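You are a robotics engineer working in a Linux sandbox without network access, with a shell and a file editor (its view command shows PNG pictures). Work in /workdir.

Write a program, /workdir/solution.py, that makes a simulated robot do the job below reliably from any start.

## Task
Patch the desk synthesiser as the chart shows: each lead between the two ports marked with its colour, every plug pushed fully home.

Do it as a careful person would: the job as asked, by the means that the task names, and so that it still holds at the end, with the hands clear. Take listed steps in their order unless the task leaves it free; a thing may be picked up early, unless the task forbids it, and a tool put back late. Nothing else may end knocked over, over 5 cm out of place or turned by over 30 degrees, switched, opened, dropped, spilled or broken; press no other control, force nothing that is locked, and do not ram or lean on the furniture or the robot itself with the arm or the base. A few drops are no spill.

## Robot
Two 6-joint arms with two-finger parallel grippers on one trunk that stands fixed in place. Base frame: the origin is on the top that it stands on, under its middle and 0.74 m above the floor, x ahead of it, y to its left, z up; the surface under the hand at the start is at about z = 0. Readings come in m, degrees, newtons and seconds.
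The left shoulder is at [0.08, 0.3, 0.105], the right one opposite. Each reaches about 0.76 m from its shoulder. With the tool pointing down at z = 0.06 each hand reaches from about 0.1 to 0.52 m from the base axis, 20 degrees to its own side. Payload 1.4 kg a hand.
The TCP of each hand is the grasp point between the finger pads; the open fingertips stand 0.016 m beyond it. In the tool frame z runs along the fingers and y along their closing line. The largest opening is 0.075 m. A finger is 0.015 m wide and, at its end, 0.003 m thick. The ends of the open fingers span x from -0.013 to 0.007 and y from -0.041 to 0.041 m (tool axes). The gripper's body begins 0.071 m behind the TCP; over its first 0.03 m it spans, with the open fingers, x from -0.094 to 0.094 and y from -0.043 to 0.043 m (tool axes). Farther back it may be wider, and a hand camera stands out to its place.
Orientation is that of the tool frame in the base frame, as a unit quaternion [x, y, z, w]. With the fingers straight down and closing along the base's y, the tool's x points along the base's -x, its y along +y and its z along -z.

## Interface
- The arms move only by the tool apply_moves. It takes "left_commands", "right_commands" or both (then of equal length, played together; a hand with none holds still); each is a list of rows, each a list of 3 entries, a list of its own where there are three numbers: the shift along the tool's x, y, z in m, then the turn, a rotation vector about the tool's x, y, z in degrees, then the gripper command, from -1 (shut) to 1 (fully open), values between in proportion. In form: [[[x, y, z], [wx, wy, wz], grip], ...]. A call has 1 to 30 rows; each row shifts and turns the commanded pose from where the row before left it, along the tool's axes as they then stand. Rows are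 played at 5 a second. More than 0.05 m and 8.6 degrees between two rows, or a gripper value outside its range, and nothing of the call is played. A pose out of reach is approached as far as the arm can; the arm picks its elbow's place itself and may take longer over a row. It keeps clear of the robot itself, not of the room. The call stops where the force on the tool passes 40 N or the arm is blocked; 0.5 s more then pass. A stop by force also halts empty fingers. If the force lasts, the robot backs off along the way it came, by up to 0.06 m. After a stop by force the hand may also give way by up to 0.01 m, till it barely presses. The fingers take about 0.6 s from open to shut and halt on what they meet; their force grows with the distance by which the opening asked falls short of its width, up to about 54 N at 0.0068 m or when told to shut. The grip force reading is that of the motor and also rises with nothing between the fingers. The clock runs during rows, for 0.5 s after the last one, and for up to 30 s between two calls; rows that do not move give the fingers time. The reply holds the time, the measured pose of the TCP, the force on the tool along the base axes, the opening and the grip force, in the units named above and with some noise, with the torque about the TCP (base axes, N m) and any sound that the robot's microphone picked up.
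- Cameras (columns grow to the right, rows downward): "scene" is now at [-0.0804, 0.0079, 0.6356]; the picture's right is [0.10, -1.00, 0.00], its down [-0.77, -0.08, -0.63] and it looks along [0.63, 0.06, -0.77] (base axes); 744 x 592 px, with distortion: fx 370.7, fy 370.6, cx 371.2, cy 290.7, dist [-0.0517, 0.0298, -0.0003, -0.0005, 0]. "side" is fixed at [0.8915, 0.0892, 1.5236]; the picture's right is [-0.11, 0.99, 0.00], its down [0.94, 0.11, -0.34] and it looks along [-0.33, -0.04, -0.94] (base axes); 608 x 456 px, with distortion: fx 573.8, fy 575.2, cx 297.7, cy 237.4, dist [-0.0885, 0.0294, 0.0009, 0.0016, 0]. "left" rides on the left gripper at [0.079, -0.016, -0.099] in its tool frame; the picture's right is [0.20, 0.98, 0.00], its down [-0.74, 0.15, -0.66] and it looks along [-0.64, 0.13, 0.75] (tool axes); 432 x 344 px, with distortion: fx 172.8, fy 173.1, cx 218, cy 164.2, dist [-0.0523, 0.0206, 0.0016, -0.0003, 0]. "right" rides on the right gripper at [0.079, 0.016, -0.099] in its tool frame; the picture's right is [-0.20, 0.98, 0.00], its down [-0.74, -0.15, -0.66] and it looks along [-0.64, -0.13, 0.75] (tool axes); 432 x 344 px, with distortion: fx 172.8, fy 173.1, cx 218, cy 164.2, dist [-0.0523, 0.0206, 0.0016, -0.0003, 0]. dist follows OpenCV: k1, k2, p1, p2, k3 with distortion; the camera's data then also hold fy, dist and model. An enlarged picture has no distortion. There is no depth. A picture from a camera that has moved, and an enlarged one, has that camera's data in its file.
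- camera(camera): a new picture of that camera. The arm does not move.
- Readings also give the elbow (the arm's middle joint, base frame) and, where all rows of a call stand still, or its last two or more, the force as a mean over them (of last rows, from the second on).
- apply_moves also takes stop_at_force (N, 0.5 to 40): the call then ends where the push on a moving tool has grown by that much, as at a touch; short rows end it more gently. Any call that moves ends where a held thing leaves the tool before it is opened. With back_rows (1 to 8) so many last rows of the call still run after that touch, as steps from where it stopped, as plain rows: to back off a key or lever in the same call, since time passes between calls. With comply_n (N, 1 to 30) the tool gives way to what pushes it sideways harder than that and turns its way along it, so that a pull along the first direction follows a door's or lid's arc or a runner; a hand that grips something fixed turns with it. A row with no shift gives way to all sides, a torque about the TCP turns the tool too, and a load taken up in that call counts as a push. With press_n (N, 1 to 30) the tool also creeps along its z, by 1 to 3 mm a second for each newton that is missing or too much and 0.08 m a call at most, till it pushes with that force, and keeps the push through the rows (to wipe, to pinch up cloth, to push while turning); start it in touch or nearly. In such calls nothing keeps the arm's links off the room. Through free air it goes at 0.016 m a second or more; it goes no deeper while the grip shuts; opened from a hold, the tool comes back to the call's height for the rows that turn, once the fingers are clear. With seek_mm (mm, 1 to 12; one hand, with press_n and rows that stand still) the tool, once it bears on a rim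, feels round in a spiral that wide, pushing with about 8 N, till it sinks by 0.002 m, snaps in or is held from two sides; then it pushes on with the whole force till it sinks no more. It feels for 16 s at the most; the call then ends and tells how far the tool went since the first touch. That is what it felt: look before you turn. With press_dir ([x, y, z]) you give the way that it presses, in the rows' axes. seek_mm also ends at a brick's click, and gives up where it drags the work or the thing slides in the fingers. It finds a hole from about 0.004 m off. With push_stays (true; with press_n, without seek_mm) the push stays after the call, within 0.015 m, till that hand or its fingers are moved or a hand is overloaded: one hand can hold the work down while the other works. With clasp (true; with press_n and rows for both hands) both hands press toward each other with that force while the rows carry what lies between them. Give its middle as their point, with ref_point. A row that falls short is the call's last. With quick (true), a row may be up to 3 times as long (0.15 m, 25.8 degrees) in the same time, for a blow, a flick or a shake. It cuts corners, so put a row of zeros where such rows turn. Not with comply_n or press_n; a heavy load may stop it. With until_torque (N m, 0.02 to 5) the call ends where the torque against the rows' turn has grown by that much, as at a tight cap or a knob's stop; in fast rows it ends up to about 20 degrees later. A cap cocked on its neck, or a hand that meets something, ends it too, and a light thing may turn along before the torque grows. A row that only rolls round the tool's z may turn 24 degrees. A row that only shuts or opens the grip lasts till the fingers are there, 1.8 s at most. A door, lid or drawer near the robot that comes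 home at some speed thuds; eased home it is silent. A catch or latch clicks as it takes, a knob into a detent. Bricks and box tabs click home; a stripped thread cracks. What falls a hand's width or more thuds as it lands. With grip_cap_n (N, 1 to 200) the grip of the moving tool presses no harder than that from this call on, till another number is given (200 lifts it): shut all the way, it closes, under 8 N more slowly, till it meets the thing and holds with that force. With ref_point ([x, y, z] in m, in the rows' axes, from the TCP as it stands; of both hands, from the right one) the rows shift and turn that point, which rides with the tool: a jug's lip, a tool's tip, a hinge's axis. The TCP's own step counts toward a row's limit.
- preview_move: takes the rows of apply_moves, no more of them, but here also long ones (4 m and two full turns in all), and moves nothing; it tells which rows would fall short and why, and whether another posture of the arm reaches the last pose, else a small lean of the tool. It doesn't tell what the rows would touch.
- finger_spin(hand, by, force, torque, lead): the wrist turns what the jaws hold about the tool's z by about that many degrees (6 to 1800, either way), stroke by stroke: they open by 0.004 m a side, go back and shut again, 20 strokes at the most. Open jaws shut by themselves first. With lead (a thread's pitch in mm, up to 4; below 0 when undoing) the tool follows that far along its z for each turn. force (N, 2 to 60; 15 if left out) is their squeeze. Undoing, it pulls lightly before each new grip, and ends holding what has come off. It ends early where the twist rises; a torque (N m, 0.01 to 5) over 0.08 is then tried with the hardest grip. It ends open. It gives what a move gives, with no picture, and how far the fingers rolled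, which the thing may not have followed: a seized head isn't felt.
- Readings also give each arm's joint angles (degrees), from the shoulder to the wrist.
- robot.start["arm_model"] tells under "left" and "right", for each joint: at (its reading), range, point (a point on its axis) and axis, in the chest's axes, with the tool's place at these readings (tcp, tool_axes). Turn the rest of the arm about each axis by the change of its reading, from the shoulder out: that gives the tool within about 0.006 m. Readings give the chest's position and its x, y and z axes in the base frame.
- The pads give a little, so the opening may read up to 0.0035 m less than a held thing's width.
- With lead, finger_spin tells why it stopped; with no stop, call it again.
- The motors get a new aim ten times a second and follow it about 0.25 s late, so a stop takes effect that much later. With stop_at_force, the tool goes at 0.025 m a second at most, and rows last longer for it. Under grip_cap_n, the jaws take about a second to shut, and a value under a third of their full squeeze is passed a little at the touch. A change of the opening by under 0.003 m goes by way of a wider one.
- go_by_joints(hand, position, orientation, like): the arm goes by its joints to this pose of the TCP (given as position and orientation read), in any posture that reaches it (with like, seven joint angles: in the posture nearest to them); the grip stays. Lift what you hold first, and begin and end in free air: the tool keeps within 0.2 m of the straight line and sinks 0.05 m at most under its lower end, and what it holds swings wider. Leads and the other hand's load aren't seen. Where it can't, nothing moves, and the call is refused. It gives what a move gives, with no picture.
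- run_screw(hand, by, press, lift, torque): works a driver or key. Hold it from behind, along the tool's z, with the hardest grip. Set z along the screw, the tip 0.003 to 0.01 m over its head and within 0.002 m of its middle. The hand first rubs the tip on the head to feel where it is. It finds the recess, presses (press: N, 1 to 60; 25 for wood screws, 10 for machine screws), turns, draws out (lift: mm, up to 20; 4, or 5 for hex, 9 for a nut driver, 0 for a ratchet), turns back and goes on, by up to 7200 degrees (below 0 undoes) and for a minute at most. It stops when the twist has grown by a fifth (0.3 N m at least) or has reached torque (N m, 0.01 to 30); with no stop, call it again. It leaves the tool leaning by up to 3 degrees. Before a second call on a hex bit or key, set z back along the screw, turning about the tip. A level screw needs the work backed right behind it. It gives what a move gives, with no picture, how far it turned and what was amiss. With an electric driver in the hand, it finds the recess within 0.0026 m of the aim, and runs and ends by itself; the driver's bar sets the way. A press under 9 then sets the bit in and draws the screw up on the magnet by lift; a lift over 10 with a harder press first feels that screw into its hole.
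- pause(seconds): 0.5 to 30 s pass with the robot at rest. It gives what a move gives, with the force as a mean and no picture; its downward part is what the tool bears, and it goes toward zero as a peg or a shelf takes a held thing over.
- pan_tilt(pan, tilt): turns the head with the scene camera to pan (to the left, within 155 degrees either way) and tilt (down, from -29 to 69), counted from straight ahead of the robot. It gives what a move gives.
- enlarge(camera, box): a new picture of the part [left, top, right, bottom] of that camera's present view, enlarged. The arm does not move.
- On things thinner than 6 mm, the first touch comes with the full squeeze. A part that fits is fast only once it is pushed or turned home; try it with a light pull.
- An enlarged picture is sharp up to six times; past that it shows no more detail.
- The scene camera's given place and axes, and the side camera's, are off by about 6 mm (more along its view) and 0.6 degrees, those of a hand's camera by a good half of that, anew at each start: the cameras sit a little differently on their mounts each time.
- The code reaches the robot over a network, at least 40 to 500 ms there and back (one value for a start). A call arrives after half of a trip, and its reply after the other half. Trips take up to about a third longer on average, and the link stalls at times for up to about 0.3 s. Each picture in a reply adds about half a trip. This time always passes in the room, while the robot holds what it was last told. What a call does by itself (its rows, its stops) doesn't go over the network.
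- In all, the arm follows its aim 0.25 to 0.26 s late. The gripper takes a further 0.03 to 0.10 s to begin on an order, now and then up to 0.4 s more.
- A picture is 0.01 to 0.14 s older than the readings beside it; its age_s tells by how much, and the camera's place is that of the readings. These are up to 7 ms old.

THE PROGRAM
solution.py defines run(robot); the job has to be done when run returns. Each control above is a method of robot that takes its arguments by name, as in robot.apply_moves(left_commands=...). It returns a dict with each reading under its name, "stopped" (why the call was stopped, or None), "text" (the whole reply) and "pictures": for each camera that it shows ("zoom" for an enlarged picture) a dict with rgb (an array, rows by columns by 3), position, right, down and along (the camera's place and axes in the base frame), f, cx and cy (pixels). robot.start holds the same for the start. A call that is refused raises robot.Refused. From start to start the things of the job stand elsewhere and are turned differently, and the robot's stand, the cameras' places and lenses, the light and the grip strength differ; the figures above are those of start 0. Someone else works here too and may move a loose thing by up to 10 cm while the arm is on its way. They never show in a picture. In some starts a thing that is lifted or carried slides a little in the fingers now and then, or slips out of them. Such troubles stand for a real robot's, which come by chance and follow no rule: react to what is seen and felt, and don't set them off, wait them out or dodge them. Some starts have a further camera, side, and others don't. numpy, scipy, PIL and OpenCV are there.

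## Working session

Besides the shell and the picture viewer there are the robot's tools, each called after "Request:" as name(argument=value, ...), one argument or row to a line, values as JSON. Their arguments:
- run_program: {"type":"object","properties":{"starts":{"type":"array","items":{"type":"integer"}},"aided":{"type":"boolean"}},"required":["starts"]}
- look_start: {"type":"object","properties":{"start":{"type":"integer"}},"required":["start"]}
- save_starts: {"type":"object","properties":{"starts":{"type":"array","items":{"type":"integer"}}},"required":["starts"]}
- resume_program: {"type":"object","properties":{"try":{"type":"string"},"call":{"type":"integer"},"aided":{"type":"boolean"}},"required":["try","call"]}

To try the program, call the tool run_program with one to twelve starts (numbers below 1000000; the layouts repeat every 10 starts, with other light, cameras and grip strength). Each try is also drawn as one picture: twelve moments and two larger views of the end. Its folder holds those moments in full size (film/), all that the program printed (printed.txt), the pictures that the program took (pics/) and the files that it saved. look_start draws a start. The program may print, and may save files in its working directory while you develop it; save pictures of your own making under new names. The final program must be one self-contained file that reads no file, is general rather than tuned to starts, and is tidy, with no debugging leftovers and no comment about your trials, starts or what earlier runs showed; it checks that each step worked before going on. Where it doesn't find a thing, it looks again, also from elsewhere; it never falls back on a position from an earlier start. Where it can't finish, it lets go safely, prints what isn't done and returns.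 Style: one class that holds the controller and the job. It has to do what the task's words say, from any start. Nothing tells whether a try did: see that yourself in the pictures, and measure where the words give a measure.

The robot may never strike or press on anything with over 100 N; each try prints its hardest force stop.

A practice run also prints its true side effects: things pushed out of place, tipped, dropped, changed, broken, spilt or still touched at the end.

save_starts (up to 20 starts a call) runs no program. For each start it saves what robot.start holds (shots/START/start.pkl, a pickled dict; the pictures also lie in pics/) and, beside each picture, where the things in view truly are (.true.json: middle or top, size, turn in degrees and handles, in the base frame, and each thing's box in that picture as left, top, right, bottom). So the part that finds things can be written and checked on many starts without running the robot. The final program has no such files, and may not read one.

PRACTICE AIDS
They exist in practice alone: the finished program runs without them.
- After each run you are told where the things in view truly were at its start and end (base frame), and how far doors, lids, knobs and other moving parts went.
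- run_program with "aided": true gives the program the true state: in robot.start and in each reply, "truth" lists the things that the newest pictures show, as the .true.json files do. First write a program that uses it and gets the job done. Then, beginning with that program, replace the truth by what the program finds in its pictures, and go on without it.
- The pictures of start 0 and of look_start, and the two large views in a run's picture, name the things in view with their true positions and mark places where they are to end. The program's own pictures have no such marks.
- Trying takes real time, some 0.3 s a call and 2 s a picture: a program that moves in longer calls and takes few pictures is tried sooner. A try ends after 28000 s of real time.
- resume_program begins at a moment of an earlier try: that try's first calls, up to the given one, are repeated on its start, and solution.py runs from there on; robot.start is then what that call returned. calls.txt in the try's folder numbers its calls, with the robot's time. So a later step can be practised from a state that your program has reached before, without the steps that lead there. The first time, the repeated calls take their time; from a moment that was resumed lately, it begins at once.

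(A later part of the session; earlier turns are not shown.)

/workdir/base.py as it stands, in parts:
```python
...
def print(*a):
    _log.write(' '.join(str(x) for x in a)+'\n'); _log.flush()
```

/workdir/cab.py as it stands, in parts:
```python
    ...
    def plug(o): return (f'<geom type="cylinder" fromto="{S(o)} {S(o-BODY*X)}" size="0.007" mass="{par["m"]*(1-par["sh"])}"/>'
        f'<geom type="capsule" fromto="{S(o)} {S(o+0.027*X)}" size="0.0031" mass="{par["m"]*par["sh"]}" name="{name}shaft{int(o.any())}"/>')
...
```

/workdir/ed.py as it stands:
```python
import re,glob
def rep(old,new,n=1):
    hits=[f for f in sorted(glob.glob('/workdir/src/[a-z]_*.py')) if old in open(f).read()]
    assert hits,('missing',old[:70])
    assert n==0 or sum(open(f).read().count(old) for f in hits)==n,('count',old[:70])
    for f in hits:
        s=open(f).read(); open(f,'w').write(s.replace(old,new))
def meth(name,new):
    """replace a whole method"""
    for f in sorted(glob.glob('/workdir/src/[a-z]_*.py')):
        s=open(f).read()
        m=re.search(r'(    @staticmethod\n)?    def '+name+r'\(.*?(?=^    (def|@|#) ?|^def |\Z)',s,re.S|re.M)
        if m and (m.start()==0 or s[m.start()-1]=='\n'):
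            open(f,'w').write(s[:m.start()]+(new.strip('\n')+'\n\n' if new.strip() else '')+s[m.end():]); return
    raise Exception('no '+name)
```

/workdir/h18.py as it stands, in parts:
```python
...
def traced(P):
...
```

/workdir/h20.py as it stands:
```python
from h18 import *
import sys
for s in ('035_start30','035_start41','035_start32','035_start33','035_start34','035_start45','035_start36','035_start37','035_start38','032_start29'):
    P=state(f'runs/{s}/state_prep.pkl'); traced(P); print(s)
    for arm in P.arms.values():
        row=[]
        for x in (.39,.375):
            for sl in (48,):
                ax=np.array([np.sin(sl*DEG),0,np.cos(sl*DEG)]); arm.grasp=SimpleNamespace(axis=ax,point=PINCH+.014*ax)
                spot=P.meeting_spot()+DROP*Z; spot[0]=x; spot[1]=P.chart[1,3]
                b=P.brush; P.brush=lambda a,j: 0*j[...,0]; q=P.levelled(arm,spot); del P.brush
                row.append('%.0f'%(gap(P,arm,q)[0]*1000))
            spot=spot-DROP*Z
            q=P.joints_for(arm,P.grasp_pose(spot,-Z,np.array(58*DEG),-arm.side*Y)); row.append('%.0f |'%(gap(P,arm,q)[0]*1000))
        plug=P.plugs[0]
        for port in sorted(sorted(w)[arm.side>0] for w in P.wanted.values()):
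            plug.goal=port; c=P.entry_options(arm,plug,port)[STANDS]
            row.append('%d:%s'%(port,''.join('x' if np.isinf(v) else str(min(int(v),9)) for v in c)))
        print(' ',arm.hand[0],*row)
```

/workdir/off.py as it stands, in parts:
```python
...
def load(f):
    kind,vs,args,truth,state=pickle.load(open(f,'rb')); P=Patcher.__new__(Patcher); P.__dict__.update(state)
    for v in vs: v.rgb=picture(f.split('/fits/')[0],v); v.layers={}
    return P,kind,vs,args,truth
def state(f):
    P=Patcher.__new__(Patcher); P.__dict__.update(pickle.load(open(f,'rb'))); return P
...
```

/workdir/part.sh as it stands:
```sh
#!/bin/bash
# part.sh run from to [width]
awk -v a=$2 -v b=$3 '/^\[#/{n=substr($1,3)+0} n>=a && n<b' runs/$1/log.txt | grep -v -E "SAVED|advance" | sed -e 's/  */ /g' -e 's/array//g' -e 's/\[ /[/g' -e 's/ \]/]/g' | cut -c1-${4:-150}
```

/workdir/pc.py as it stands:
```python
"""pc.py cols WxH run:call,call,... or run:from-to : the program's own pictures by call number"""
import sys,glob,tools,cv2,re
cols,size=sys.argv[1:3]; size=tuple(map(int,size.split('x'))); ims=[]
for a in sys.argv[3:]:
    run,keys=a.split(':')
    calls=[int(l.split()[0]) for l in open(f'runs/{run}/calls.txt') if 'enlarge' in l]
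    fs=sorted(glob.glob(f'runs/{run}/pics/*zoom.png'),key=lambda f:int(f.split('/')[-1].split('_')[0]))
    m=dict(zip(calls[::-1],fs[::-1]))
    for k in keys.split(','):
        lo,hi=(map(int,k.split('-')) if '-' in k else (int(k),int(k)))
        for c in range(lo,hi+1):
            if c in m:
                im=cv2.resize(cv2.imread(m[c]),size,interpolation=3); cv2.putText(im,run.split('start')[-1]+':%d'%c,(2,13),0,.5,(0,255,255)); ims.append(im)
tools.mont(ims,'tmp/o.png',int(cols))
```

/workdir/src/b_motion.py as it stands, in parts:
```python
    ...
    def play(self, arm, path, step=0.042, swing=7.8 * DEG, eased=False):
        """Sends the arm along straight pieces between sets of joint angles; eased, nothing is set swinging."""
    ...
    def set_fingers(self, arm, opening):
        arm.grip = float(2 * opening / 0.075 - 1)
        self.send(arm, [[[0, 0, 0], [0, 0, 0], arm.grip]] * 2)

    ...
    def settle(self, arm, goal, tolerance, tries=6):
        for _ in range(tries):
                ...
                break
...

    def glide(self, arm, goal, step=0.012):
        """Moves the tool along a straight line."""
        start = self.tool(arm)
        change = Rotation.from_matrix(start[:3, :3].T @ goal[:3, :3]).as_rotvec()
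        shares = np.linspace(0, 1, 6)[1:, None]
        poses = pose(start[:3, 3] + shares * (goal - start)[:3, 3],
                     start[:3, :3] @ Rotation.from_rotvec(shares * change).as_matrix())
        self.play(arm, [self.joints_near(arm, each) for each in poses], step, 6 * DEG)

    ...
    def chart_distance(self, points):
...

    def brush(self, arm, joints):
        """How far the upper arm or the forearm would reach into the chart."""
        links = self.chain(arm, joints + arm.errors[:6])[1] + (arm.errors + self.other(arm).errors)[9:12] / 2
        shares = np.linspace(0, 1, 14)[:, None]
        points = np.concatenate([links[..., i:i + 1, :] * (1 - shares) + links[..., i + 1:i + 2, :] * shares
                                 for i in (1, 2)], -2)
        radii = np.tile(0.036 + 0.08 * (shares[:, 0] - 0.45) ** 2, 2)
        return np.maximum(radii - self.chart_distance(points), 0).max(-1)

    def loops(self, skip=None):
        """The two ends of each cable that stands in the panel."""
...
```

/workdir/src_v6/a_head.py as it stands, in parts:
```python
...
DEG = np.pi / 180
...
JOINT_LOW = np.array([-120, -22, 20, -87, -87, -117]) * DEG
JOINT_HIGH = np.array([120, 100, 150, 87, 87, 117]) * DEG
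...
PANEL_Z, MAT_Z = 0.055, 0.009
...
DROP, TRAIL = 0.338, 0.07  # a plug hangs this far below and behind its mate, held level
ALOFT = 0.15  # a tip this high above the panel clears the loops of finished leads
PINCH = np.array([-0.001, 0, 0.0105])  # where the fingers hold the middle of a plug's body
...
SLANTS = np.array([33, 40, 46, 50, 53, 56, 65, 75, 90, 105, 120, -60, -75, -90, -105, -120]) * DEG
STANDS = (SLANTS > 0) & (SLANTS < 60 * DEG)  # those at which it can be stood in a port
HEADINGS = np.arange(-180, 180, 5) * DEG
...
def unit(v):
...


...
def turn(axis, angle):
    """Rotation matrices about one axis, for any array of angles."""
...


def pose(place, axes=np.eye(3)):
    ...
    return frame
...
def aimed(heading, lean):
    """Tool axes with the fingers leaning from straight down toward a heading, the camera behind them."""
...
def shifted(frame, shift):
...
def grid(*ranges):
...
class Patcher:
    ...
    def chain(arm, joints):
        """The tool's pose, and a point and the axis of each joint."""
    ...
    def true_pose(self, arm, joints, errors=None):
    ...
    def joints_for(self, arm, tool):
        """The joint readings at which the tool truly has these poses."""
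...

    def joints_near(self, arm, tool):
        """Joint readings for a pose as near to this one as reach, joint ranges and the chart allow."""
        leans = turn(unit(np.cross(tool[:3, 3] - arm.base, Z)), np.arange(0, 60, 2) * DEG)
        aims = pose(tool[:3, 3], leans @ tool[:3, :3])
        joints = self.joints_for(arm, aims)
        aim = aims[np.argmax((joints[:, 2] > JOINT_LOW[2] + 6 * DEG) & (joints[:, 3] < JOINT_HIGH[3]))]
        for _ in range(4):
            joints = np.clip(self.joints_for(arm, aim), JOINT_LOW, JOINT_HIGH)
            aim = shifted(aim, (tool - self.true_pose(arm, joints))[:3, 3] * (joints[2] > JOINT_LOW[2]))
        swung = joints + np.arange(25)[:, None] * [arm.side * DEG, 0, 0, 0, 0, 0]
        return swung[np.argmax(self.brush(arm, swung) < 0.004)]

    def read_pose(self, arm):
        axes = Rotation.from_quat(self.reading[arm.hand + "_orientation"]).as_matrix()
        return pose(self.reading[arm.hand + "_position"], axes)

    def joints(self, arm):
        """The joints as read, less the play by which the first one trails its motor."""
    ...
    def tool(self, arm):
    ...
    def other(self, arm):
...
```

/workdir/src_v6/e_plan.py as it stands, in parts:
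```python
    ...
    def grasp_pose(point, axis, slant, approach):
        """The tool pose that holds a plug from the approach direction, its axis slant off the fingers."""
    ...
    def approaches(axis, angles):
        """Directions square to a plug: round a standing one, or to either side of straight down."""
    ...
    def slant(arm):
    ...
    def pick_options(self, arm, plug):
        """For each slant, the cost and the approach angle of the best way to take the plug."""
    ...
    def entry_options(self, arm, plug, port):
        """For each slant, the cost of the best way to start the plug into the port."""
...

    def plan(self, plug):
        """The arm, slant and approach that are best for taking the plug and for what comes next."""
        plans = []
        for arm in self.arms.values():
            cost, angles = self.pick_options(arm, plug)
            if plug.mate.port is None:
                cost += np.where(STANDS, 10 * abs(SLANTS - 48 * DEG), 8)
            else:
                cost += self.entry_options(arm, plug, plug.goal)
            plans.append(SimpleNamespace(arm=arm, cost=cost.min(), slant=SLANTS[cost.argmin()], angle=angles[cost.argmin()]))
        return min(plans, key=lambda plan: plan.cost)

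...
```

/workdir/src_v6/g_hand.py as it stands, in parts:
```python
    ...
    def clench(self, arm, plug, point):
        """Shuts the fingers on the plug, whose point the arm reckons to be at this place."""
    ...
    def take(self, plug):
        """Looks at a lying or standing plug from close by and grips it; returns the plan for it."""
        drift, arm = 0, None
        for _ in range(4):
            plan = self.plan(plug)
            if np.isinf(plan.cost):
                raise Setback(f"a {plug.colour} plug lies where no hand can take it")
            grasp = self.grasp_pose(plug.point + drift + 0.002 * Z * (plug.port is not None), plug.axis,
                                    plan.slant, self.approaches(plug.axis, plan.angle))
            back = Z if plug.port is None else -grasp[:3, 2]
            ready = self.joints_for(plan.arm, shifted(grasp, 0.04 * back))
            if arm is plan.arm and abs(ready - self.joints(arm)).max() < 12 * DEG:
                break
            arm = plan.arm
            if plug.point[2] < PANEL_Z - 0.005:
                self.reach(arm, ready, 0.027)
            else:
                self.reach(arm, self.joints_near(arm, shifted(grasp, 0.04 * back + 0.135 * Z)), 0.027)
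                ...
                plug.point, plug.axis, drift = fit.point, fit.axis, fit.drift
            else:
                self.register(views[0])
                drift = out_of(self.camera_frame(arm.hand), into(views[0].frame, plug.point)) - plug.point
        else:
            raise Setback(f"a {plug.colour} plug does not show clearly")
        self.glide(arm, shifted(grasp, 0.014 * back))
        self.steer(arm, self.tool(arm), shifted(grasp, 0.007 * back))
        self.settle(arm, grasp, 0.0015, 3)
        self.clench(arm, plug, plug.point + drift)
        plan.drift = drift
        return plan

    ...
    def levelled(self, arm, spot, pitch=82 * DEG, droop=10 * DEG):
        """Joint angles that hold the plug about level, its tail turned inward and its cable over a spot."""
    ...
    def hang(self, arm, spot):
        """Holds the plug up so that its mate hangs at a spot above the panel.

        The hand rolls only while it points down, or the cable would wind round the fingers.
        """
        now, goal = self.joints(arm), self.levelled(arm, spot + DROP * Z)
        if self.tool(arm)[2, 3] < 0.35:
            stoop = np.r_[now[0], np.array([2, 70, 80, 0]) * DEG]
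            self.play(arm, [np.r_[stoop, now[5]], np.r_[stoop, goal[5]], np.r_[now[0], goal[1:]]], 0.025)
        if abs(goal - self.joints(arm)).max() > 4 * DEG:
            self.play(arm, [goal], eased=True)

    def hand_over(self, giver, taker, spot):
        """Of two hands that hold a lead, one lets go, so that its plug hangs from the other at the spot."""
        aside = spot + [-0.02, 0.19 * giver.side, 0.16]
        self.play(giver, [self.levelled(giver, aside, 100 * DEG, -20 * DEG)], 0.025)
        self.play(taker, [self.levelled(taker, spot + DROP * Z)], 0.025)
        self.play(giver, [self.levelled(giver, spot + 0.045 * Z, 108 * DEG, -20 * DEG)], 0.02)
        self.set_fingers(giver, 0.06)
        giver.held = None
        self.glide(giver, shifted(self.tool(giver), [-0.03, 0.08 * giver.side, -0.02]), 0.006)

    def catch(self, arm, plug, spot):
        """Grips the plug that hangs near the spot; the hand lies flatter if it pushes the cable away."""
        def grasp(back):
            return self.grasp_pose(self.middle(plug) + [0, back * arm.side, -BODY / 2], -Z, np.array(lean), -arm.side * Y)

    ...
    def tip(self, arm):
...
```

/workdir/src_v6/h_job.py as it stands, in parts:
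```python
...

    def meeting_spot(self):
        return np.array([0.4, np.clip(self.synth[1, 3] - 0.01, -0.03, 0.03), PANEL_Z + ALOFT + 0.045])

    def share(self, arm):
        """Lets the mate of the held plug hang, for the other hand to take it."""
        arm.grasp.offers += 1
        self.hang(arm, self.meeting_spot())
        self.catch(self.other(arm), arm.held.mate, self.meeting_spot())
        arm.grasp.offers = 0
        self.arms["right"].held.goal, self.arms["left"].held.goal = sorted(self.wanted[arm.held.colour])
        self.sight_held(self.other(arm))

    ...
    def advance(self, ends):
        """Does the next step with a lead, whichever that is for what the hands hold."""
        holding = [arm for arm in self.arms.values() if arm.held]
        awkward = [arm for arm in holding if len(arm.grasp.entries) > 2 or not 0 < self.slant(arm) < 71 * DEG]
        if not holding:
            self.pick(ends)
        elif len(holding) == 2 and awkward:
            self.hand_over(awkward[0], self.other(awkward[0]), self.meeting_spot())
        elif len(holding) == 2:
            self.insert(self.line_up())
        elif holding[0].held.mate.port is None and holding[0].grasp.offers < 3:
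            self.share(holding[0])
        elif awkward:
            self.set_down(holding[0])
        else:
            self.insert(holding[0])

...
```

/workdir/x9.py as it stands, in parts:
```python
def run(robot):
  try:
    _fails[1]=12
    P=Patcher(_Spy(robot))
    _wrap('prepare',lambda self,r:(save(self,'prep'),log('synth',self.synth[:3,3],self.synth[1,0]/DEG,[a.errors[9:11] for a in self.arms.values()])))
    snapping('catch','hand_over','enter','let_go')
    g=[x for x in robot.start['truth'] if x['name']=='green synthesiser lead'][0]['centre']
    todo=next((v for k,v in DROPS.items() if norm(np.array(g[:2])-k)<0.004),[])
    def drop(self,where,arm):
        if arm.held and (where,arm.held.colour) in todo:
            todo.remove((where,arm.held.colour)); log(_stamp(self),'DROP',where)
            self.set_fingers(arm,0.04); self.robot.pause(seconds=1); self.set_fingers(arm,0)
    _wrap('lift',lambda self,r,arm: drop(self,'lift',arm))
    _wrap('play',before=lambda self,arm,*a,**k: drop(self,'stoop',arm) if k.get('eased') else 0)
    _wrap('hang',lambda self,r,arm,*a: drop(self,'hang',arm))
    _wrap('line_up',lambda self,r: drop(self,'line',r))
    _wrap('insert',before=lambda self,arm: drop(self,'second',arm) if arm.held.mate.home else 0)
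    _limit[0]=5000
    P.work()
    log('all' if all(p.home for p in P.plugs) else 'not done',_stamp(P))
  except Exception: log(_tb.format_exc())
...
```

View /workdir/tmp/o.png

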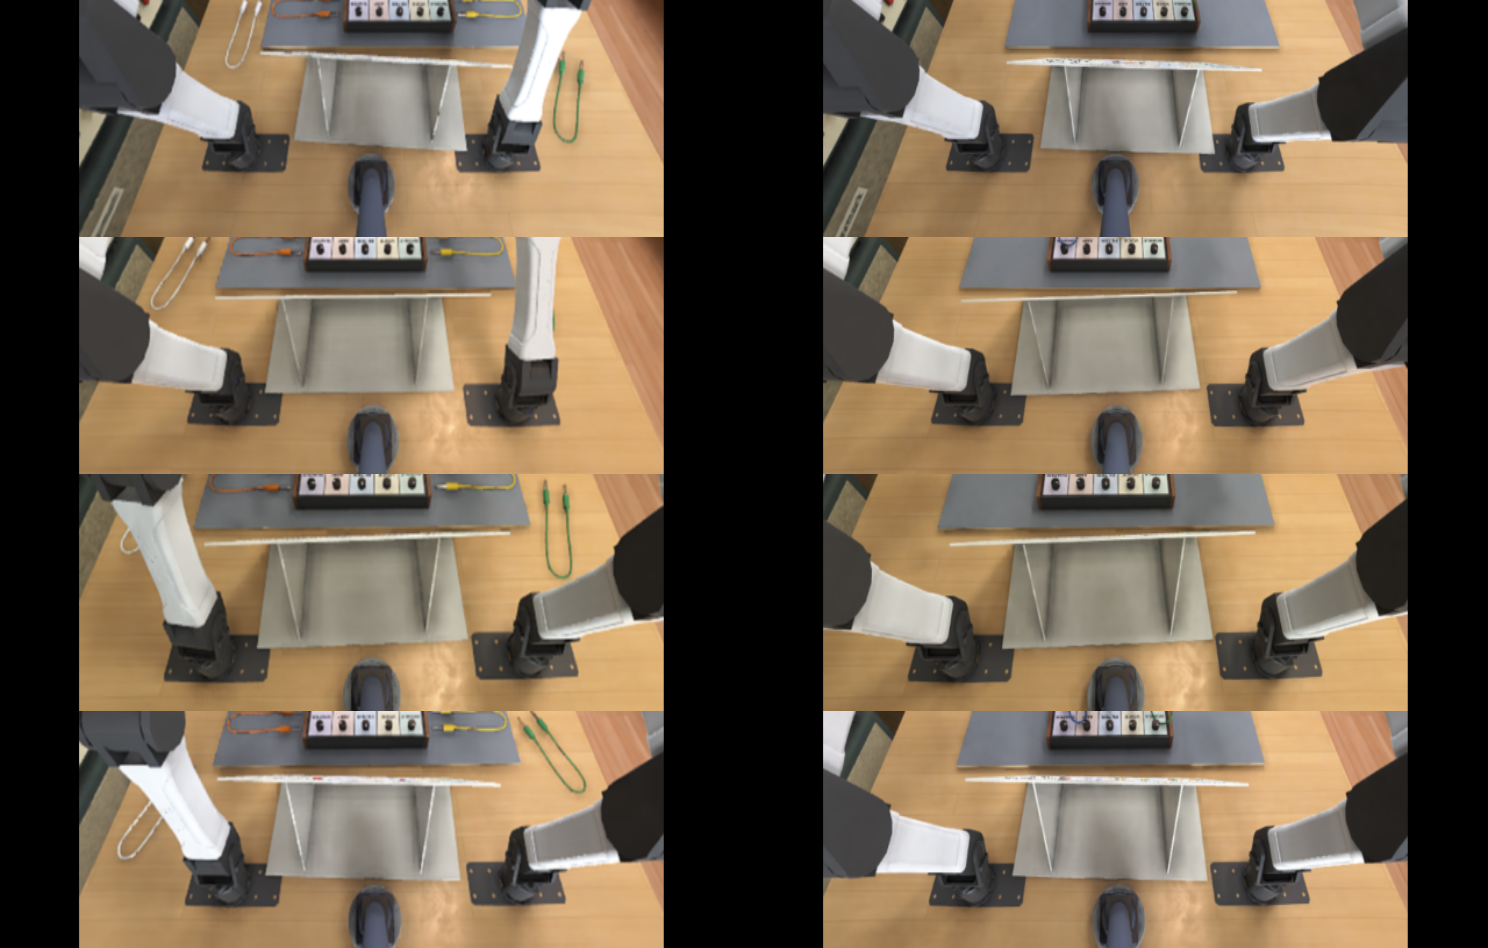

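```bash
cd /workdir && cat > p1.py <<'E'
from ed import *
meth('brush','''
    def brush(self, arm, joints):
        """How far the upper arm or the forearm, which are deeper than wide, would reach into the chart."""
        links = self.chain(arm, joints + arm.errors[:6])[1] + (arm.errors + self.other(arm).errors)[9:12] / 2
        shares, depth = np.linspace(0, 1, 14)[:, None], 0.014 * unit(links[..., 1:2, :] - links[..., :1, :])
        points = np.concatenate([links[..., i:i + 1, :] * (1 - shares) + links[..., i + 1:i + 2, :] * shares + side * depth
                                 for i, side in ((1, 1), (1, -1), (2, -1))], -2)
        radii = np.tile(0.029 + 0.08 * (shares[:, 0] - 0.45) ** 2, 3)
        return np.maximum(radii - self.chart_distance(points), 0).max(-1)
''')
rep('self.brush(arm, swung) < 0.004','self.brush(arm, swung) < 0.0025')
meth('meeting_spot','''
    def meeting_spot(self):
        """Where a plug is to hang: over the panel, and where both upper arms pass the chart."""
        return np.array([0.385, self.chart[1, 3], PANEL_Z + ALOFT + 0.045])
''')
E
python3 p1.py; sed -i 's/for port in sorted(sorted(w)\[arm.side>0\] for w in P.wanted.values())/for port in ((1,2,3,5,6,7,8,9,10) )/; s/(.39,.375)/(.385,)/' h20.py; python3 h20.py
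```

```text
035_start30
  l 70 60 | 1:xxxxxx 2:xxxxxx 3:xx0111 5:xx323x 6:000111 7:00023x 8:10023x 9:000000 10:000000
  r 78 69 | 1:000000 2:000000 3:000000 5:000000 6:000111 7:00013x 8:30013x 9:xx1112 10:xx013x
035_start41
  l 82 84 | 1:30023x 2:x3133x 3:000111 5:30023x 6:000011 7:00023x 8:10023x 9:000000 10:000000
  r 54 41 | 1:000000 2:100000 3:xx1000 5:xxx300 6:xxxxxx 7:xxxxxx 8:xxxxxx 9:xxxxxx 10:xxxxxx
035_start32
  l 56 48 | 1:xxxxxx 2:xxxxxx 3:xxxx32 5:xxxxxx 6:x00111 7:x0023x 8:x0023x 9:000000 10:000000
  r 69 70 | 1:000000 2:000000 3:000000 5:000000 6:000111 7:00023x 8:20023x 9:x00112 10:x0023x
035_start33
  l 72 69 | 1:xxx23x 2:xxx33x 3:000111 5:x0023x 6:000011 7:00023x 8:10023x 9:000000 10:000000
  r 63 51 | 1:000000 2:000000 3:000000 5:100000 6:xx0111 7:xx123x 8:xx323x 9:xxxxxx 10:xxxxxx
035_start34
  l 60 43 | 1:xxxxxx 2:xxxxxx 3:xxxxx4 5:xxxxxx 6:x10111 7:xx013x 8:xx213x 9:000000 10:000000
  r 77 74 | 1:000000 2:000000 3:000000 5:000000 6:000111 7:00023x 8:20023x 9:x00112 10:x0023x
035_start45
  l 78 77 | 1:xxxxxx 2:xxxxxx 3:xxxxxx 5:xxxxxx 6:x00112 7:x1023x 8:xx023x 9:000000 10:000000
  r 50 43 | 1:000000 2:000000 3:000000 5:000000 6:000011 7:00023x 8:00023x 9:x40111 10:xx023x
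035_start36
  l 57 38 | 1:xxxxxx 2:xxxxxx 3:xxxxxx 5:xxxxxx 6:xx1111 7:xxx44x 8:xxx44x 9:000000 10:100000
  r 84 81 | 1:000000 2:000000 3:000000 5:000000 6:000111 7:00013x 8:20013x 9:100112 10:x0013x
035_start37
  l 66 52 | 1:xxxxxx 2:xxxxxx 3:xxxx32 5:xxxxxx 6:x00111 7:x0023x 8:x0023x 9:000000 10:000000
  r 77 75 | 1:000000 2:000000 3:000000 5:100000 6:000111 7:00023x 8:30023x 9:x00112 10:x0023x
035_start38
  l 56 37 | 1:xxxxxx 2:xxxxxx 3:xxxxxx 5:xxxxxx 6:xx3111 7:xxxxxx 8:xxxxxx 9:100000 10:x00000
  r 84 83 | 1:000000 2:000000 3:000000 5:000000 6:000111 7:00023x 8:20023x 9:000112 10:30023x
032_start29
  l 64 58 | 1:xxxxxx 2:xxxxxx 3:x00111 5:xx023x 6:000011 7:00023x 8:10023x 9:000000 10:000000
  r 77 73 | 1:000000 2:000000 3:000000 5:000000 6:000111 7:00013x 8:20013x 9:xx0112 10:xx013x
```

```bash
cd /workdir && cat > p1.py <<'E'
from ed import *
meth('joints_near','''
    def joints_near(self, arm, tool):
        """Joint readings for a pose as near to this one as reach, joint ranges and the chart allow."""
        def harm(joints):
            return np.maximum(self.brush(arm, joints), 0.0025)

        leans = np.arange(0, 60, 2) * DEG
        aims = pose(tool[:3, 3], turn(unit(np.cross(tool[:3, 3] - arm.base, Z)), leans) @ tool[:3, :3])
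        joints = self.joints_for(arm, aims)
        strained = (joints[:, 2] < JOINT_LOW[2] + 6 * DEG) | (joints[:, 3] > JOINT_HIGH[3])
        aim = aims[np.argmin(leans + 10 * strained + 100 * harm(joints))]
        for _ in range(4):
            joints = np.clip(self.joints_for(arm, aim), JOINT_LOW, JOINT_HIGH)
            aim = shifted(aim, (tool - self.true_pose(arm, joints))[:3, 3] * (joints[2] > JOINT_LOW[2]))
        swung = joints + np.arange(12)[:, None] * [arm.side * DEG, 0, 0, 0, 0, 0]
        return swung[harm(swung).argmin()]
''')
rep('''                cost += np.where(STANDS, 10 * abs(SLANTS - 48 * DEG), 8)
''','''                self.allot(arm, plug)
                cost += np.minimum(self.entry_options(arm, plug, plug.goal), np.where(STANDS, 4, 12))
''')
rep('''    def plan(self, plug):
''','''    def allot(self, arm, plug):
        """Gives this arm's plug the port that lies more to its side, and the mate the other one."""
        plug.mate.goal, plug.goal = sorted(self.wanted[plug.colour])[::arm.side]

    def plan(self, plug):
''')
rep('''        arm.grasp.offers += 1
        self.hang(arm, self.meeting_spot())
        self.catch(self.other(arm), arm.held.mate, self.meeting_spot())
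        arm.grasp.offers = 0
        self.arms["right"].held.goal, self.arms["left"].held.goal = sorted(self.wanted[arm.held.colour])
''','''        arm.grasp.offers += 1
        self.allot(arm, arm.held)
        self.hang(arm, self.meeting_spot())
        self.catch(self.other(arm), arm.held.mate, self.meeting_spot())
''')
rep('holding[0].grasp.offers < 3','holding[0].grasp.offers < 4')
rep('''            self.play(arm, [np.r_[stoop, now[5]], np.r_[stoop, goal[5]], np.r_[now[0], goal[1:]]], 0.025)
''','''            tall = np.r_[now[0], np.array([-6, 36, 52]) * DEG, goal[4:]]
            self.play(arm, [np.r_[stoop, now[5]], np.r_[stoop, goal[5]], tall], 0.025)
''')
E
python3 p1.py; cat > h22.py <<'E'
from h18 import *
P=state('runs/035_start36/state_prep.pkl'); traced(P)
for arm in P.arms.values():
  for dz in (0.015,-0.02):
    row=[]
    for sl in (58,76,90,105,120,-60,-90,-120):
        ax=np.array([np.sin(sl*DEG),0,np.cos(sl*DEG)]); arm.grasp=SimpleNamespace(axis=ax,point=PINCH+.014*ax)
        t=grid(HEADINGS,np.arange(-120,121,3)*DEG).reshape(-1,2); axes=aimed(t[:,0],t[:,1])
        T=pose(P.meeting_spot()+dz*Z-axes@arm.grasp.point,axes); q=P.joints_for(arm,T)
        ok=((q>JOINT_LOW+1*DEG)&(q<JOINT_HIGH)).all(1)&(P.brush(arm,q)<.002)&(axes[:,1,2]*arm.side<0)
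        d=(axes@ax)@unit(np.array([0,-.4*arm.side,-1])); k=np.argmax(np.where(ok,d,-9))
        print(arm.hand[0],dz,sl,(t[k]/DEG).round(),(q[k]/DEG).round(),(axes[k]@ax).round(2))
E
python3 h22.py
```

```text
l 0.015 58 [-90.  81.] [-18.   4.  83.  34. -70.  27.] [ 0.   -0.39 -0.92]
l 0.015 76 [-90.  99.] [-16.   9. 108. -55. -72. -30.] [ 0.   -0.39 -0.92]
l 0.015 90 [-85. 111.] [-17.  16. 114. -83. -60. -43.] [ 0.03 -0.36 -0.93]
l 0.015 105 [-70. 120.] [-23.  12. 126. -86. -40. -29.] [ 0.09 -0.24 -0.97]
l 0.015 120 [-70. 120.] [-23.  12. 126. -85. -39. -29.] [ 0. -0. -1.]
l 0.015 -60 [ 80. -81.] [ -15.   18.   79.   62.  -80. -115.] [-0.06 -0.35 -0.93]
l 0.015 -90 [ 80. -78.] [ -16.   18.   76.   66.  -76. -114.] [ 0.04  0.2  -0.98]
l 0.015 -120 [ 75. -84.] [ -17.   25.   70.   77.  -83. -101.] [ 0.15  0.57 -0.81]
l -0.02 58 [-90.  81.] [-18.   4.  91.  26. -70.  27.] [ 0.   -0.39 -0.92]
l -0.02 76 [-90.  99.] [-16.  13. 112. -63. -72. -30.] [ 0.   -0.39 -0.92]
l -0.02 90 [-80. 111.] [-18.  17. 122. -85. -56. -35.] [ 0.06 -0.35 -0.93]
l -0.02 105 [-65. 117.] [-24.  13. 132. -85. -36. -22.] [ 0.09 -0.19 -0.98]
l -0.02 120 [-60. 117.] [-27.  10. 133. -82. -29. -16.] [-0.03  0.05 -1.  ]
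l -0.02 -60 [ 80. -81.] [ -15.   19.   85.   54.  -80. -115.] [-0.06 -0.35 -0.93]
l -0.02 -90 [ 75. -84.] [-16.  29.  71.  81. -83. -92.] [ 0.03  0.1  -0.99]
l -0.02 -120 [ 75. -84.] [ -17.   27.   76.   69.  -83. -101.] [ 0.15  0.57 -0.81]
r 0.015 58 [90. 81.] [ 25.   2.  86.  22.  63. -18.] [ 0.    0.39 -0.92]
r 0.015 76 [90. 99.] [ 23.   6. 108. -46.  65.  21.] [ 0.    0.39 -0.92]
r 0.015 90 [ 90. 111.] [ 23.  17. 111. -82.  59.  41.] [ 0.    0.36 -0.93]
r 0.015 105 [ 70. 120.] [ 31.  10. 126. -83.  33.  23.] [ 0.09  0.24 -0.97]
r 0.015 120 [ 60. 120.] [ 36.   6. 129. -78.  20.  13.] [ 0.  0. -1.]
r 0.015 -60 [-70. -81.] [21. 30. 59. 86. 81. 96.] [-0.12  0.34 -0.93]
r 0.015 -90 [-70. -84.] [ 22.  26.  67.  69.  83. 108.] [ 0.04 -0.1  -0.99]
r 0.015 -120 [-70. -84.] [ 23.  24.  72.  59.  83. 116.] [ 0.2  -0.55 -0.81]
r -0.02 58 [90. 81.] [ 25.   3.  94.  14.  63. -18.] [ 0.    0.39 -0.92]
r -0.02 76 [90. 99.] [ 23.  10. 112. -55.  65.  21.] [ 0.    0.39 -0.92]
r -0.02 90 [ 85. 111.] [ 24.  18. 118. -85.  54.  33.] [ 0.03  0.36 -0.93]
r -0.02 105 [ 70. 117.] [ 30.  14. 128. -86.  34.  21.] [ 0.07  0.2  -0.98]
r -0.02 120 [ 65. 117.] [ 33.  12. 130. -83.  27.  16.] [-0.02 -0.05 -1.  ]
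r -0.02 -60 [-70. -81.] [21. 30. 67. 78. 81. 96.] [-0.12  0.34 -0.93]
r -0.02 -90 [-70. -84.] [ 22.  27.  74.  62.  83. 108.] [ 0.04 -0.1  -0.99]
r -0.02 -120 [-70. -84.] [ 23.  26.  78.  51.  83. 116.] [ 0.2  -0.55 -0.81]
```

```bash
cd /workdir && cat > p1.py <<'E'
from ed import *
meth('hand_over','''
    def hand_over(self, giver, taker, spot):
        """Of two hands that hold a lead, one lets go at the spot; its plug points down, or the cable keeps a kink."""
        if self.tip(giver)[2] > self.tip(taker)[2] - 0.2:
            aside = spot + [0.02, 0.19 * giver.side, 0.14]
            self.play(giver, [self.levelled(giver, aside, 100 * DEG, -20 * DEG)], 0.025)
        self.play(taker, [self.levelled(taker, spot + DROP * Z)], 0.025)
        heading, lean = (-90, 84) if self.slant(giver) > 0 else (72, -82)
        axes = aimed(giver.side * heading * DEG, lean * DEG)
        self.play(giver, [self.joints_near(giver, pose(spot + 0.008 * Z - axes @ giver.grasp.point, axes))], 0.02)
        giver.held = None
        self.set_fingers(giver, 0.06)
        self.glide(giver, shifted(self.tool(giver), 0.07 * giver.side * Y), 0.008)
''')
rep('self.other(awkward[0]), self.meeting_spot())','self.other(awkward[0]), self.meeting_spot() + [-0.04, 0, 0.02])')
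rep('''        self.settle(arm, grasp, 0.0015, 3)
        self.clench(arm, plug, plug.point + drift)
''','''        if self.settle(arm, grasp, 0.0015, 3) > 0.005 and plug.port is None:
            steeper = plan.slant + 0.1 * np.sin(2 * plan.slant)  # the heel of the hand bears on the desk
            self.settle(arm, self.grasp_pose(plug.point + drift, plug.axis, steeper, approach), 0.002, 2)
        self.clench(arm, plug, plug.point + drift)
''')
rep('''            grasp = self.grasp_pose(plug.point + drift + 0.002 * Z * (plug.port is not None), plug.axis,
                                    plan.slant, self.approaches(plug.axis, plan.angle))
''','''            approach = self.approaches(plug.axis, plan.angle)
            grasp = self.grasp_pose(plug.point + drift + 0.002 * Z * (plug.port is not None), plug.axis, plan.slant, approach)
''')
E
python3 p1.py; cat > h22.py <<'E'
from h18 import *
for r in ('035_start30','035_start31','035_start45'):
  for f in sorted(glob.glob(f'runs/{r}/fits/*_refit_*.pkl')):
    kind,vs,args,truth,st=pickle.load(open(f,'rb'))
    P=state(f'runs/{r}/state_prep.pkl'); traced(P); st.pop('chart'); P.__dict__.update(st)
    plug=args[0]; t=time.time(); pl=P.plan(plug); dt=time.time()-t; P.allot(pl.arm,plug)
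    print(r[-2:],plug.colour,pl.arm.hand,plug.goal,'%.0f %.1f'%(pl.slant/DEG,pl.cost),P.pick_options(pl.arm,plug)[0][2:8].round(1),P.entry_options(pl.arm,plug,plug.goal)[2:6].round(1),'%.2fs'%dt)
E
python3 h22.py; grep -n "survey white" runs/035_start33/log.txt
```

```text
30 blue left 13 56 3.8 [inf inf 3.6 3.3 2.9 2.6] [0.2 0.3 0.4 0.4] 0.05s
30 green right 1 -75 12.8 [inf inf inf inf inf inf] [0.2 0.3 0.3 0.4] 0.04s
30 yellow right 8 56 5.1 [inf 1.4 1.1 1.1 1.  1. ] [2.5 4.1 5.  inf] 0.07s
30 red right 5 53 3.1 [inf 2.2 1.6 1.6 1.6 1.7] [1.5 1.5 1.5 1.6] 0.08s
30 white left 14 -75 12.8 [inf inf inf inf inf inf] [1.1 1.2 1.2 1.3] 0.06s
30 orange left 12 56 4.3 [inf inf inf 2.8 1.  0.9] [1.3 1.4 1.5 1.5] 0.08s
31 blue left 13 56 2.6 [inf 3.5 2.3 2.2 2.  1.7] [0.2 0.3 0.4 0.4] 0.05s
31 green right 1 -75 12.8 [inf inf inf inf inf inf] [0.2 0.3 0.4 0.4] 0.06s
31 yellow right 8 56 5.1 [inf 1.4 1.1 1.1 1.1 1. ] [inf inf inf inf] 0.07s
31 red right 5 53 3.1 [inf 1.9 1.5 1.5 1.5 1.6] [1.8 1.5 1.6 1.6] 0.07s
31 white left 14 53 2.3 [inf 1.4 1.  1.  0.9 0.9] [1.1 1.2 1.2 1.3] 0.07s
31 orange left 12 56 4.1 [inf inf inf 2.5 0.9 0.8] [1.3 1.4 1.5 1.5] 0.08s
45 blue left 13 33 3.7 [5.  5.5 6.6 7.  inf inf] [0.2 0.3 0.4 0.4] 0.05s
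45 blue left 13 53 1.3 [inf 1.4 1.  1.  0.9 0.8] [0.2 0.3 0.4 0.4] 0.07s
45 green right 1 -75 12.8 [inf inf inf inf inf inf] [0.2 0.3 0.4 0.4] 0.05s
45 yellow right 8 56 6.4 [inf 3.9 2.6 2.4 1.9 1.6] [2.2 4.2 4.7 inf] 0.06s
45 red right 5 53 6.3 [inf inf 4.7 inf inf inf] [1.5 1.6 1.6 1.8] 0.06s
45 white left 14 -90 12.5 [inf inf inf inf inf inf] [1.1 1.1 1.2 1.3] 0.07s
45 orange left 12 -90 12.2 [inf inf inf inf 0.4 0.4] [1.3 1.4 1.5 1.6] 0.07s
45 orange left 12 56 4.1 [inf inf inf 2.6 0.5 0.5] [1.3 1.4 1.5 1.6] 0.09s
812:[#744 t1034 r2237] survey white
871:[#815 t1156 r2353] survey white
934:[#892 t1287 r2490] survey white
```

```bash
cd /workdir && grep -E "plan (green|white|orange)" runs/035_start30/log.txt | grep "port None" | cut -c1-170 | head -20; grep -c hand_over runs/035_start*/log.txt
```

```text
    plan green@[ 0.4635 -0.4201  0.007 ] ax [ 0.93 -0.36 -0.  ] port None goal None -> right slant -75 angle 0 cost 8.8
    plan green@[ 0.4635 -0.4201  0.007 ] ax [ 0.93 -0.36 -0.  ] port None goal None -> right slant -75 angle 0 cost 8.8
    plan green@[ 0.4635 -0.4201  0.007 ] ax [ 0.93 -0.36 -0.  ] port None goal None -> right slant -75 angle 0 cost 8.8
    plan green@[ 0.4635 -0.42    0.007 ] ax [ 0.93 -0.36 -0.  ] port None goal None -> right slant -75 angle 0 cost 8.8
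    plan white@[0.3017 0.5482 0.007 ] ax [ 0.82  0.57 -0.  ] port None goal None -> left slant -75 angle 0 cost 8.8
    plan white@[0.3017 0.5482 0.007 ] ax [ 0.82  0.57 -0.  ] port None goal None -> left slant -75 angle 0 cost 8.8
    plan white@[0.3292 0.509  0.007 ] ax [ 0.82  0.57 -0.  ] port None goal None -> left slant -75 angle 0 cost 8.8
    plan white@[0.3292 0.509  0.007 ] ax [ 0.82  0.57 -0.  ] port None goal None -> left slant -75 angle 0 cost 8.8
    plan white@[0.3294 0.5091 0.007 ] ax [0.82 0.58 0.  ] port None goal None -> left slant -75 angle 0 cost 8.8
    plan orange@[0.4322 0.2336 0.0196] ax [-0.09 -0.99  0.13] port None goal None -> left slant 56 angle -4 cost 5.0
    plan orange@[0.4322 0.2336 0.0196] ax [-0.09 -0.99  0.13] port None goal None -> left slant 56 angle -4 cost 5.0
    plan orange@[0.3845 0.2339 0.0196] ax [-0.09 -0.99  0.13] port None goal None -> left slant 56 angle -4 cost 4.2
    plan orange@[0.3845 0.2339 0.0196] ax [-0.09 -0.99  0.13] port None goal None -> left slant 56 angle -4 cost 4.2
    plan orange@[0.3872 0.2363 0.016 ] ax [ 0.01 -1.   -0.  ] port None goal None -> left slant 50 angle -0 cost 2.1
runs/035_start30/log.txt:2
runs/035_start31/log.txt:1
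runs/035_start32/log.txt:18
runs/035_start33/log.txt:0
runs/035_start34/log.txt:0
runs/035_start35/log.txt:2
runs/035_start36/log.txt:11
runs/035_start37/log.txt:1
runs/035_start38/log.txt:2
runs/035_start40/log.txt:2
runs/035_start41/log.txt:1
runs/035_start45/log.txt:2
```

```bash
cd /workdir && for f in runs/03[25]_start*/log.txt; do awk -v f=${f:5:11} '/hand_over/{h=1;hl=$1" "$5} h&&/hanging.*tilt/{t=$0} h&&/ held /{sub(/.*ax /,"",t); sub(/ dr.*/,"",t); s=$0; sub(/.*slant/,"",s); sub(/skew.*/,"",s); if(n++<3) print f,hl,t,s; h=0}' $f; done
```

```text
032_start20 [#257 right [-0.07 -0.04 -1.  ] tilt 5  57.9 
032_start21 [#371 right [-0.13 -0.06 -0.99] tilt 8  66.1 
032_start22 [#247 right [-0.07  0.01 -1.  ] tilt 4  57.7 
032_start24 [#758 left [-0.08  0.01 -1.  ] tilt 5  59.2 
032_start27 [#759 left [-0.14  0.19 -0.97] tilt 14  57.0 
032_start28 [#257 right [-0.05  0.02 -1.  ] tilt 3  56.3 
032_start29 [#259 right [-0.11 -0.04 -0.99] tilt 7  60.0 
035_start30 [#280 right [-0.08 -0.01 -1.  ] tilt 5  56.9 
035_start30 [#796 left [-0.08  0.01 -1.  ] tilt 5  54.0 
035_start31 [#256 right [-0.12 -0.07 -0.99] tilt 8  64.1 
035_start32 [#269 right [-0.06 -0.   -1.  ] tilt 4  58.8 
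035_start32 [#957 left [ 0.09  0.43 -0.9 ] tilt 26  77.3 
035_start32 [#985 left [ 0.08  0.43 -0.9 ] tilt 26  74.8 
035_start35 [#269 right [-0.09 -0.03 -1.  ] tilt 6  56.8 
035_start35 [#881 left [-0.05  0.03 -1.  ] tilt 3  58.1 
035_start36 [#302 right [-0.27 -0.29 -0.92] tilt 23  76.8 
035_start36 [#331 right [-0.22 -0.3  -0.93] tilt 22  75.8 
035_start36 [#366 right [-0.21 -0.29 -0.93] tilt 21  73.1 
035_start37 [#681 left [-0.12  0.03 -0.99] tilt 7  57.2 
035_start38 [#262 right [-0.05 -0.   -1.  ] tilt 3  57.7 
035_start38 [#539 right [-0.16 -0.3  -0.94] tilt 20  69.6 
035_start40 [#290 right [-0.09 -0.01 -1.  ] tilt 5  59.2 
035_start40 [#837 left [-0.07  0.02 -1.  ] tilt 4  58.0 
035_start41 [#268 right [-0.13 -0.09 -0.99] tilt 9  64.5 
035_start45 [#262 right [-0.1  -0.02 -0.99] tilt 6  59.9 
035_start45 [#819 left [-0.06  0.01 -1.  ] tilt 3  58.1 
```

```bash
cd /workdir && ./part.sh 035_start33 744 760 170 | head -24;  ./part.sh 035_start33 892 930 170 | head -16; python3 pc.py 4 372x296 035_start33:747-752,895-897
```

```text
[#744 t1034 r2237] survey white
 ray 748 white c [0.583 0.0691 0.0167] ax [0.92 -0.34 -0.18] tilt 80 dr [-0. -0. -0.] sc 0.25 0.49 [([0.207, 0.467, 0.007], 90)]
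 ray 749 white c [0.5917 0.1171 0.016] ax [-0.16 -0.99 0.] tilt 90 dr [0. -0. -0.] sc 0.17 0.65 [([0.207, 0.467, 0.007], 90)]
 ray 750 white c [0.5901 0.0415 0.0163] ax [0.98 -0.15 -0.13] tilt 83 dr [-0. -0. 0.] sc 0.17 0.54 [([0.207, 0.467, 0.007], 90)]
 ray 751 white c [0.2384 -0.1901 0.016] ax [0.89 0.22 0.39] tilt 113 dr [-0. -0. -0.] sc 0.30 0.36 [([0.207, 0.467, 0.007], 90)]
 ray 752 white c [0.2399 -0.1817 0.0378] ax [0.96 0.12 -0.24] tilt 76 dr [0. 0. -0.] sc 0.24 0.40 [([0.207, 0.467, 0.007], 90)]
 travel 753 left [36. -5. 89. 74. 15. 98.] span 0.000 open 0.0034
 ray 755 white c [0.1812 0.522 0.007] ax [0.96 0.3 0.] tilt 90 dr [0. -0. 0.] sc 0.47 0.69 [([0.194, 0.514, 0.007], 90)]
 ray 756 white c [0.1954 0.4759 0.007] ax [0.96 0.29 0.] tilt 90 dr [0. -0. -0.] sc 0.47 0.74 [([0.207, 0.467, 0.007], 90)]
 ray 757 white c [0.3567 0.4329 0.0307] ax [0.7 -0.41 -0.58] tilt 54 dr [-0. -0. -0.] sc 0.11 0.75 [([0.207, 0.467, 0.007], 90)]
 ray 758 white c [0.3688 0.3319 0.016] ax [-0.37 0.93 -0.] tilt 90 dr [0. -0. 0.] sc 0.18 0.43 [([0.207, 0.467, 0.007], 90)]
 ray 759 white c [0.3568 0.42 0.0395] ax [0.44 -0.18 -0.88] tilt 29 dr [-0. -0. 0.] sc 0.19 0.46 [([0.207, 0.467, 0.007], 90)]
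 travel 760 left [0. -12. 82. 70. 0. 0.] span 0.000 open 0.0034
 travel 761 right [-17. -2. 113. 77. -29. -77.] span 0.000 open 0.0032
 travel 763 right [0. -12. 82. 70. 0. 0.] span 0.000 open 0.0032
 travel 764 left [8. 35. 64. 75. 46. 69.] span 0.000 open 0.0034
 ray 766 white c [0.403 0.4257 0.0355] ax [-0.62 -0.24 -0.75] tilt 42 dr [0. -0. 0.] sc 0.08 0.69 [([0.207, 0.467, 0.007], 90)]
 ray 767 white c [0.3754 0.4324 0.0634] ax [0.54 -0.23 -0.81] tilt 36 dr [-0. 0. 0.] sc 0.10 0.65 [([0.207, 0.467, 0.007], 90)]
 ray 768 white c [0.4676 0.4243 0.016] ax [0.98 0.2 -0.] tilt 90 dr [-0. -0. -0.] sc 0.07 0.51 [([0.207, 0.467, 0.007], 90)]
 ray 769 white c [0.3626 0.3694 0.016] ax [0.04 -1. 0.] tilt 90 dr [-0. 0. 0.] sc 0.07 0.35 [([0.207, 0.467, 0.007], 90)]
 ray 770 white c [0.3147 0.4274 0.0406] ax [-0.63 0.74 -0.24] tilt 76 dr [-0. -0. 0.] sc 0.05 0.07 [([0.207, 0.467, 0.007], 90)]
 travel 771 left [0. -12. 82. 70. 0. 0.] span 0.000 open 0.0034
 travel 772 right [-54. 26. 66. 76. 35. 70.] span 0.000 open 0.0032
 ray 774 white c [0.447 -0.3635 0.007] ax [0.37 -0.93 -0.] tilt 90 dr [-0. -0. -0.] sc 0.10 0.14 [([0.207, 0.467, 0.007], 90)]
[#892 t1287 r2490] survey white
 ray 896 white c [0.5832 0.0695 0.0168] ax [0.93 -0.29 -0.22] tilt 77 dr [-0. 0. 0.] sc 0.24 0.48 [([0.207, 0.467, 0.007], 90)]
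 ray 897 white c [0.5914 0.1173 0.016] ax [-0.15 -0.99 0.] tilt 90 dr [0. 0. 0.] sc 0.16 0.66 [([0.207, 0.467, 0.007], 90)]
 ray 898 white c [0.5948 0.0408 0.016] ax [0.98 -0.22 0.] tilt 90 dr [0. -0. -0.] sc 0.18 0.48 [([0.207, 0.467, 0.007], 90)]
 ray 899 white c [0.2543 -0.1893 0.007] ax [0.96 0.3 -0.] tilt 90 dr [0. -0. 0.] sc 0.23 0.43 [([0.207, 0.467, 0.007], 90)]
 ray 900 white c [0.3723 0.3917 0.0473] ax [-0.92 -0.29 0.28] tilt 106 dr [0. 0. -0.] sc 0.13 0.62 [([0.207, 0.467, 0.007], 90)]
 travel 901 left [4. -8. 91. 79. 33. 101.] span 0.000 open 0.0038
 ray 903 white c [0.1967 0.4764 0.007] ax [0.95 0.31 0.] tilt 90 dr [0. -0. -0.] sc 0.58 0.59 [([0.207, 0.467, 0.007], 90)]
 ray 904 white c [0.1827 0.523 0.007] ax [0.95 0.32 0.] tilt 90 dr [0. -0. -0.] sc 0.57 0.61 [([0.194, 0.514, 0.007], 90)]
 plan white@[0.2005 0.4777 0.007] ax [0.95 0.31 0.] port None goal None -> left slant -90 angle 4 cost 9.5
 plan white@[0.2005 0.4777 0.007] ax [0.95 0.31 0.] port None goal None -> left slant -90 angle 4 cost 9.5
 plan white@[0.1865 0.5243 0.007] ax [0.95 0.32 0.] port None goal None -> left slant 53 angle 0 cost 3.8
[#904 t1299 r2512] take white@[0.1865 0.5243 0.007] ax [0.95 0.32 0.] port None
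 plan white@[0.1865 0.5243 0.007] ax [0.95 0.32 0.] port None goal None -> left slant 53 angle 0 cost 3.8
 travel 906 left [97. -18. 136. 51. -36. -102.] span 0.000 open 0.0269
 refit [907, 908] c [0.1799 0.5233 0.007] ax [0.96 0.29 -0.] tilt 90 dr [0. -0. 0.5] sc 0.46 0.67 [([0.194, 0.514, 0.007], 90)]
```

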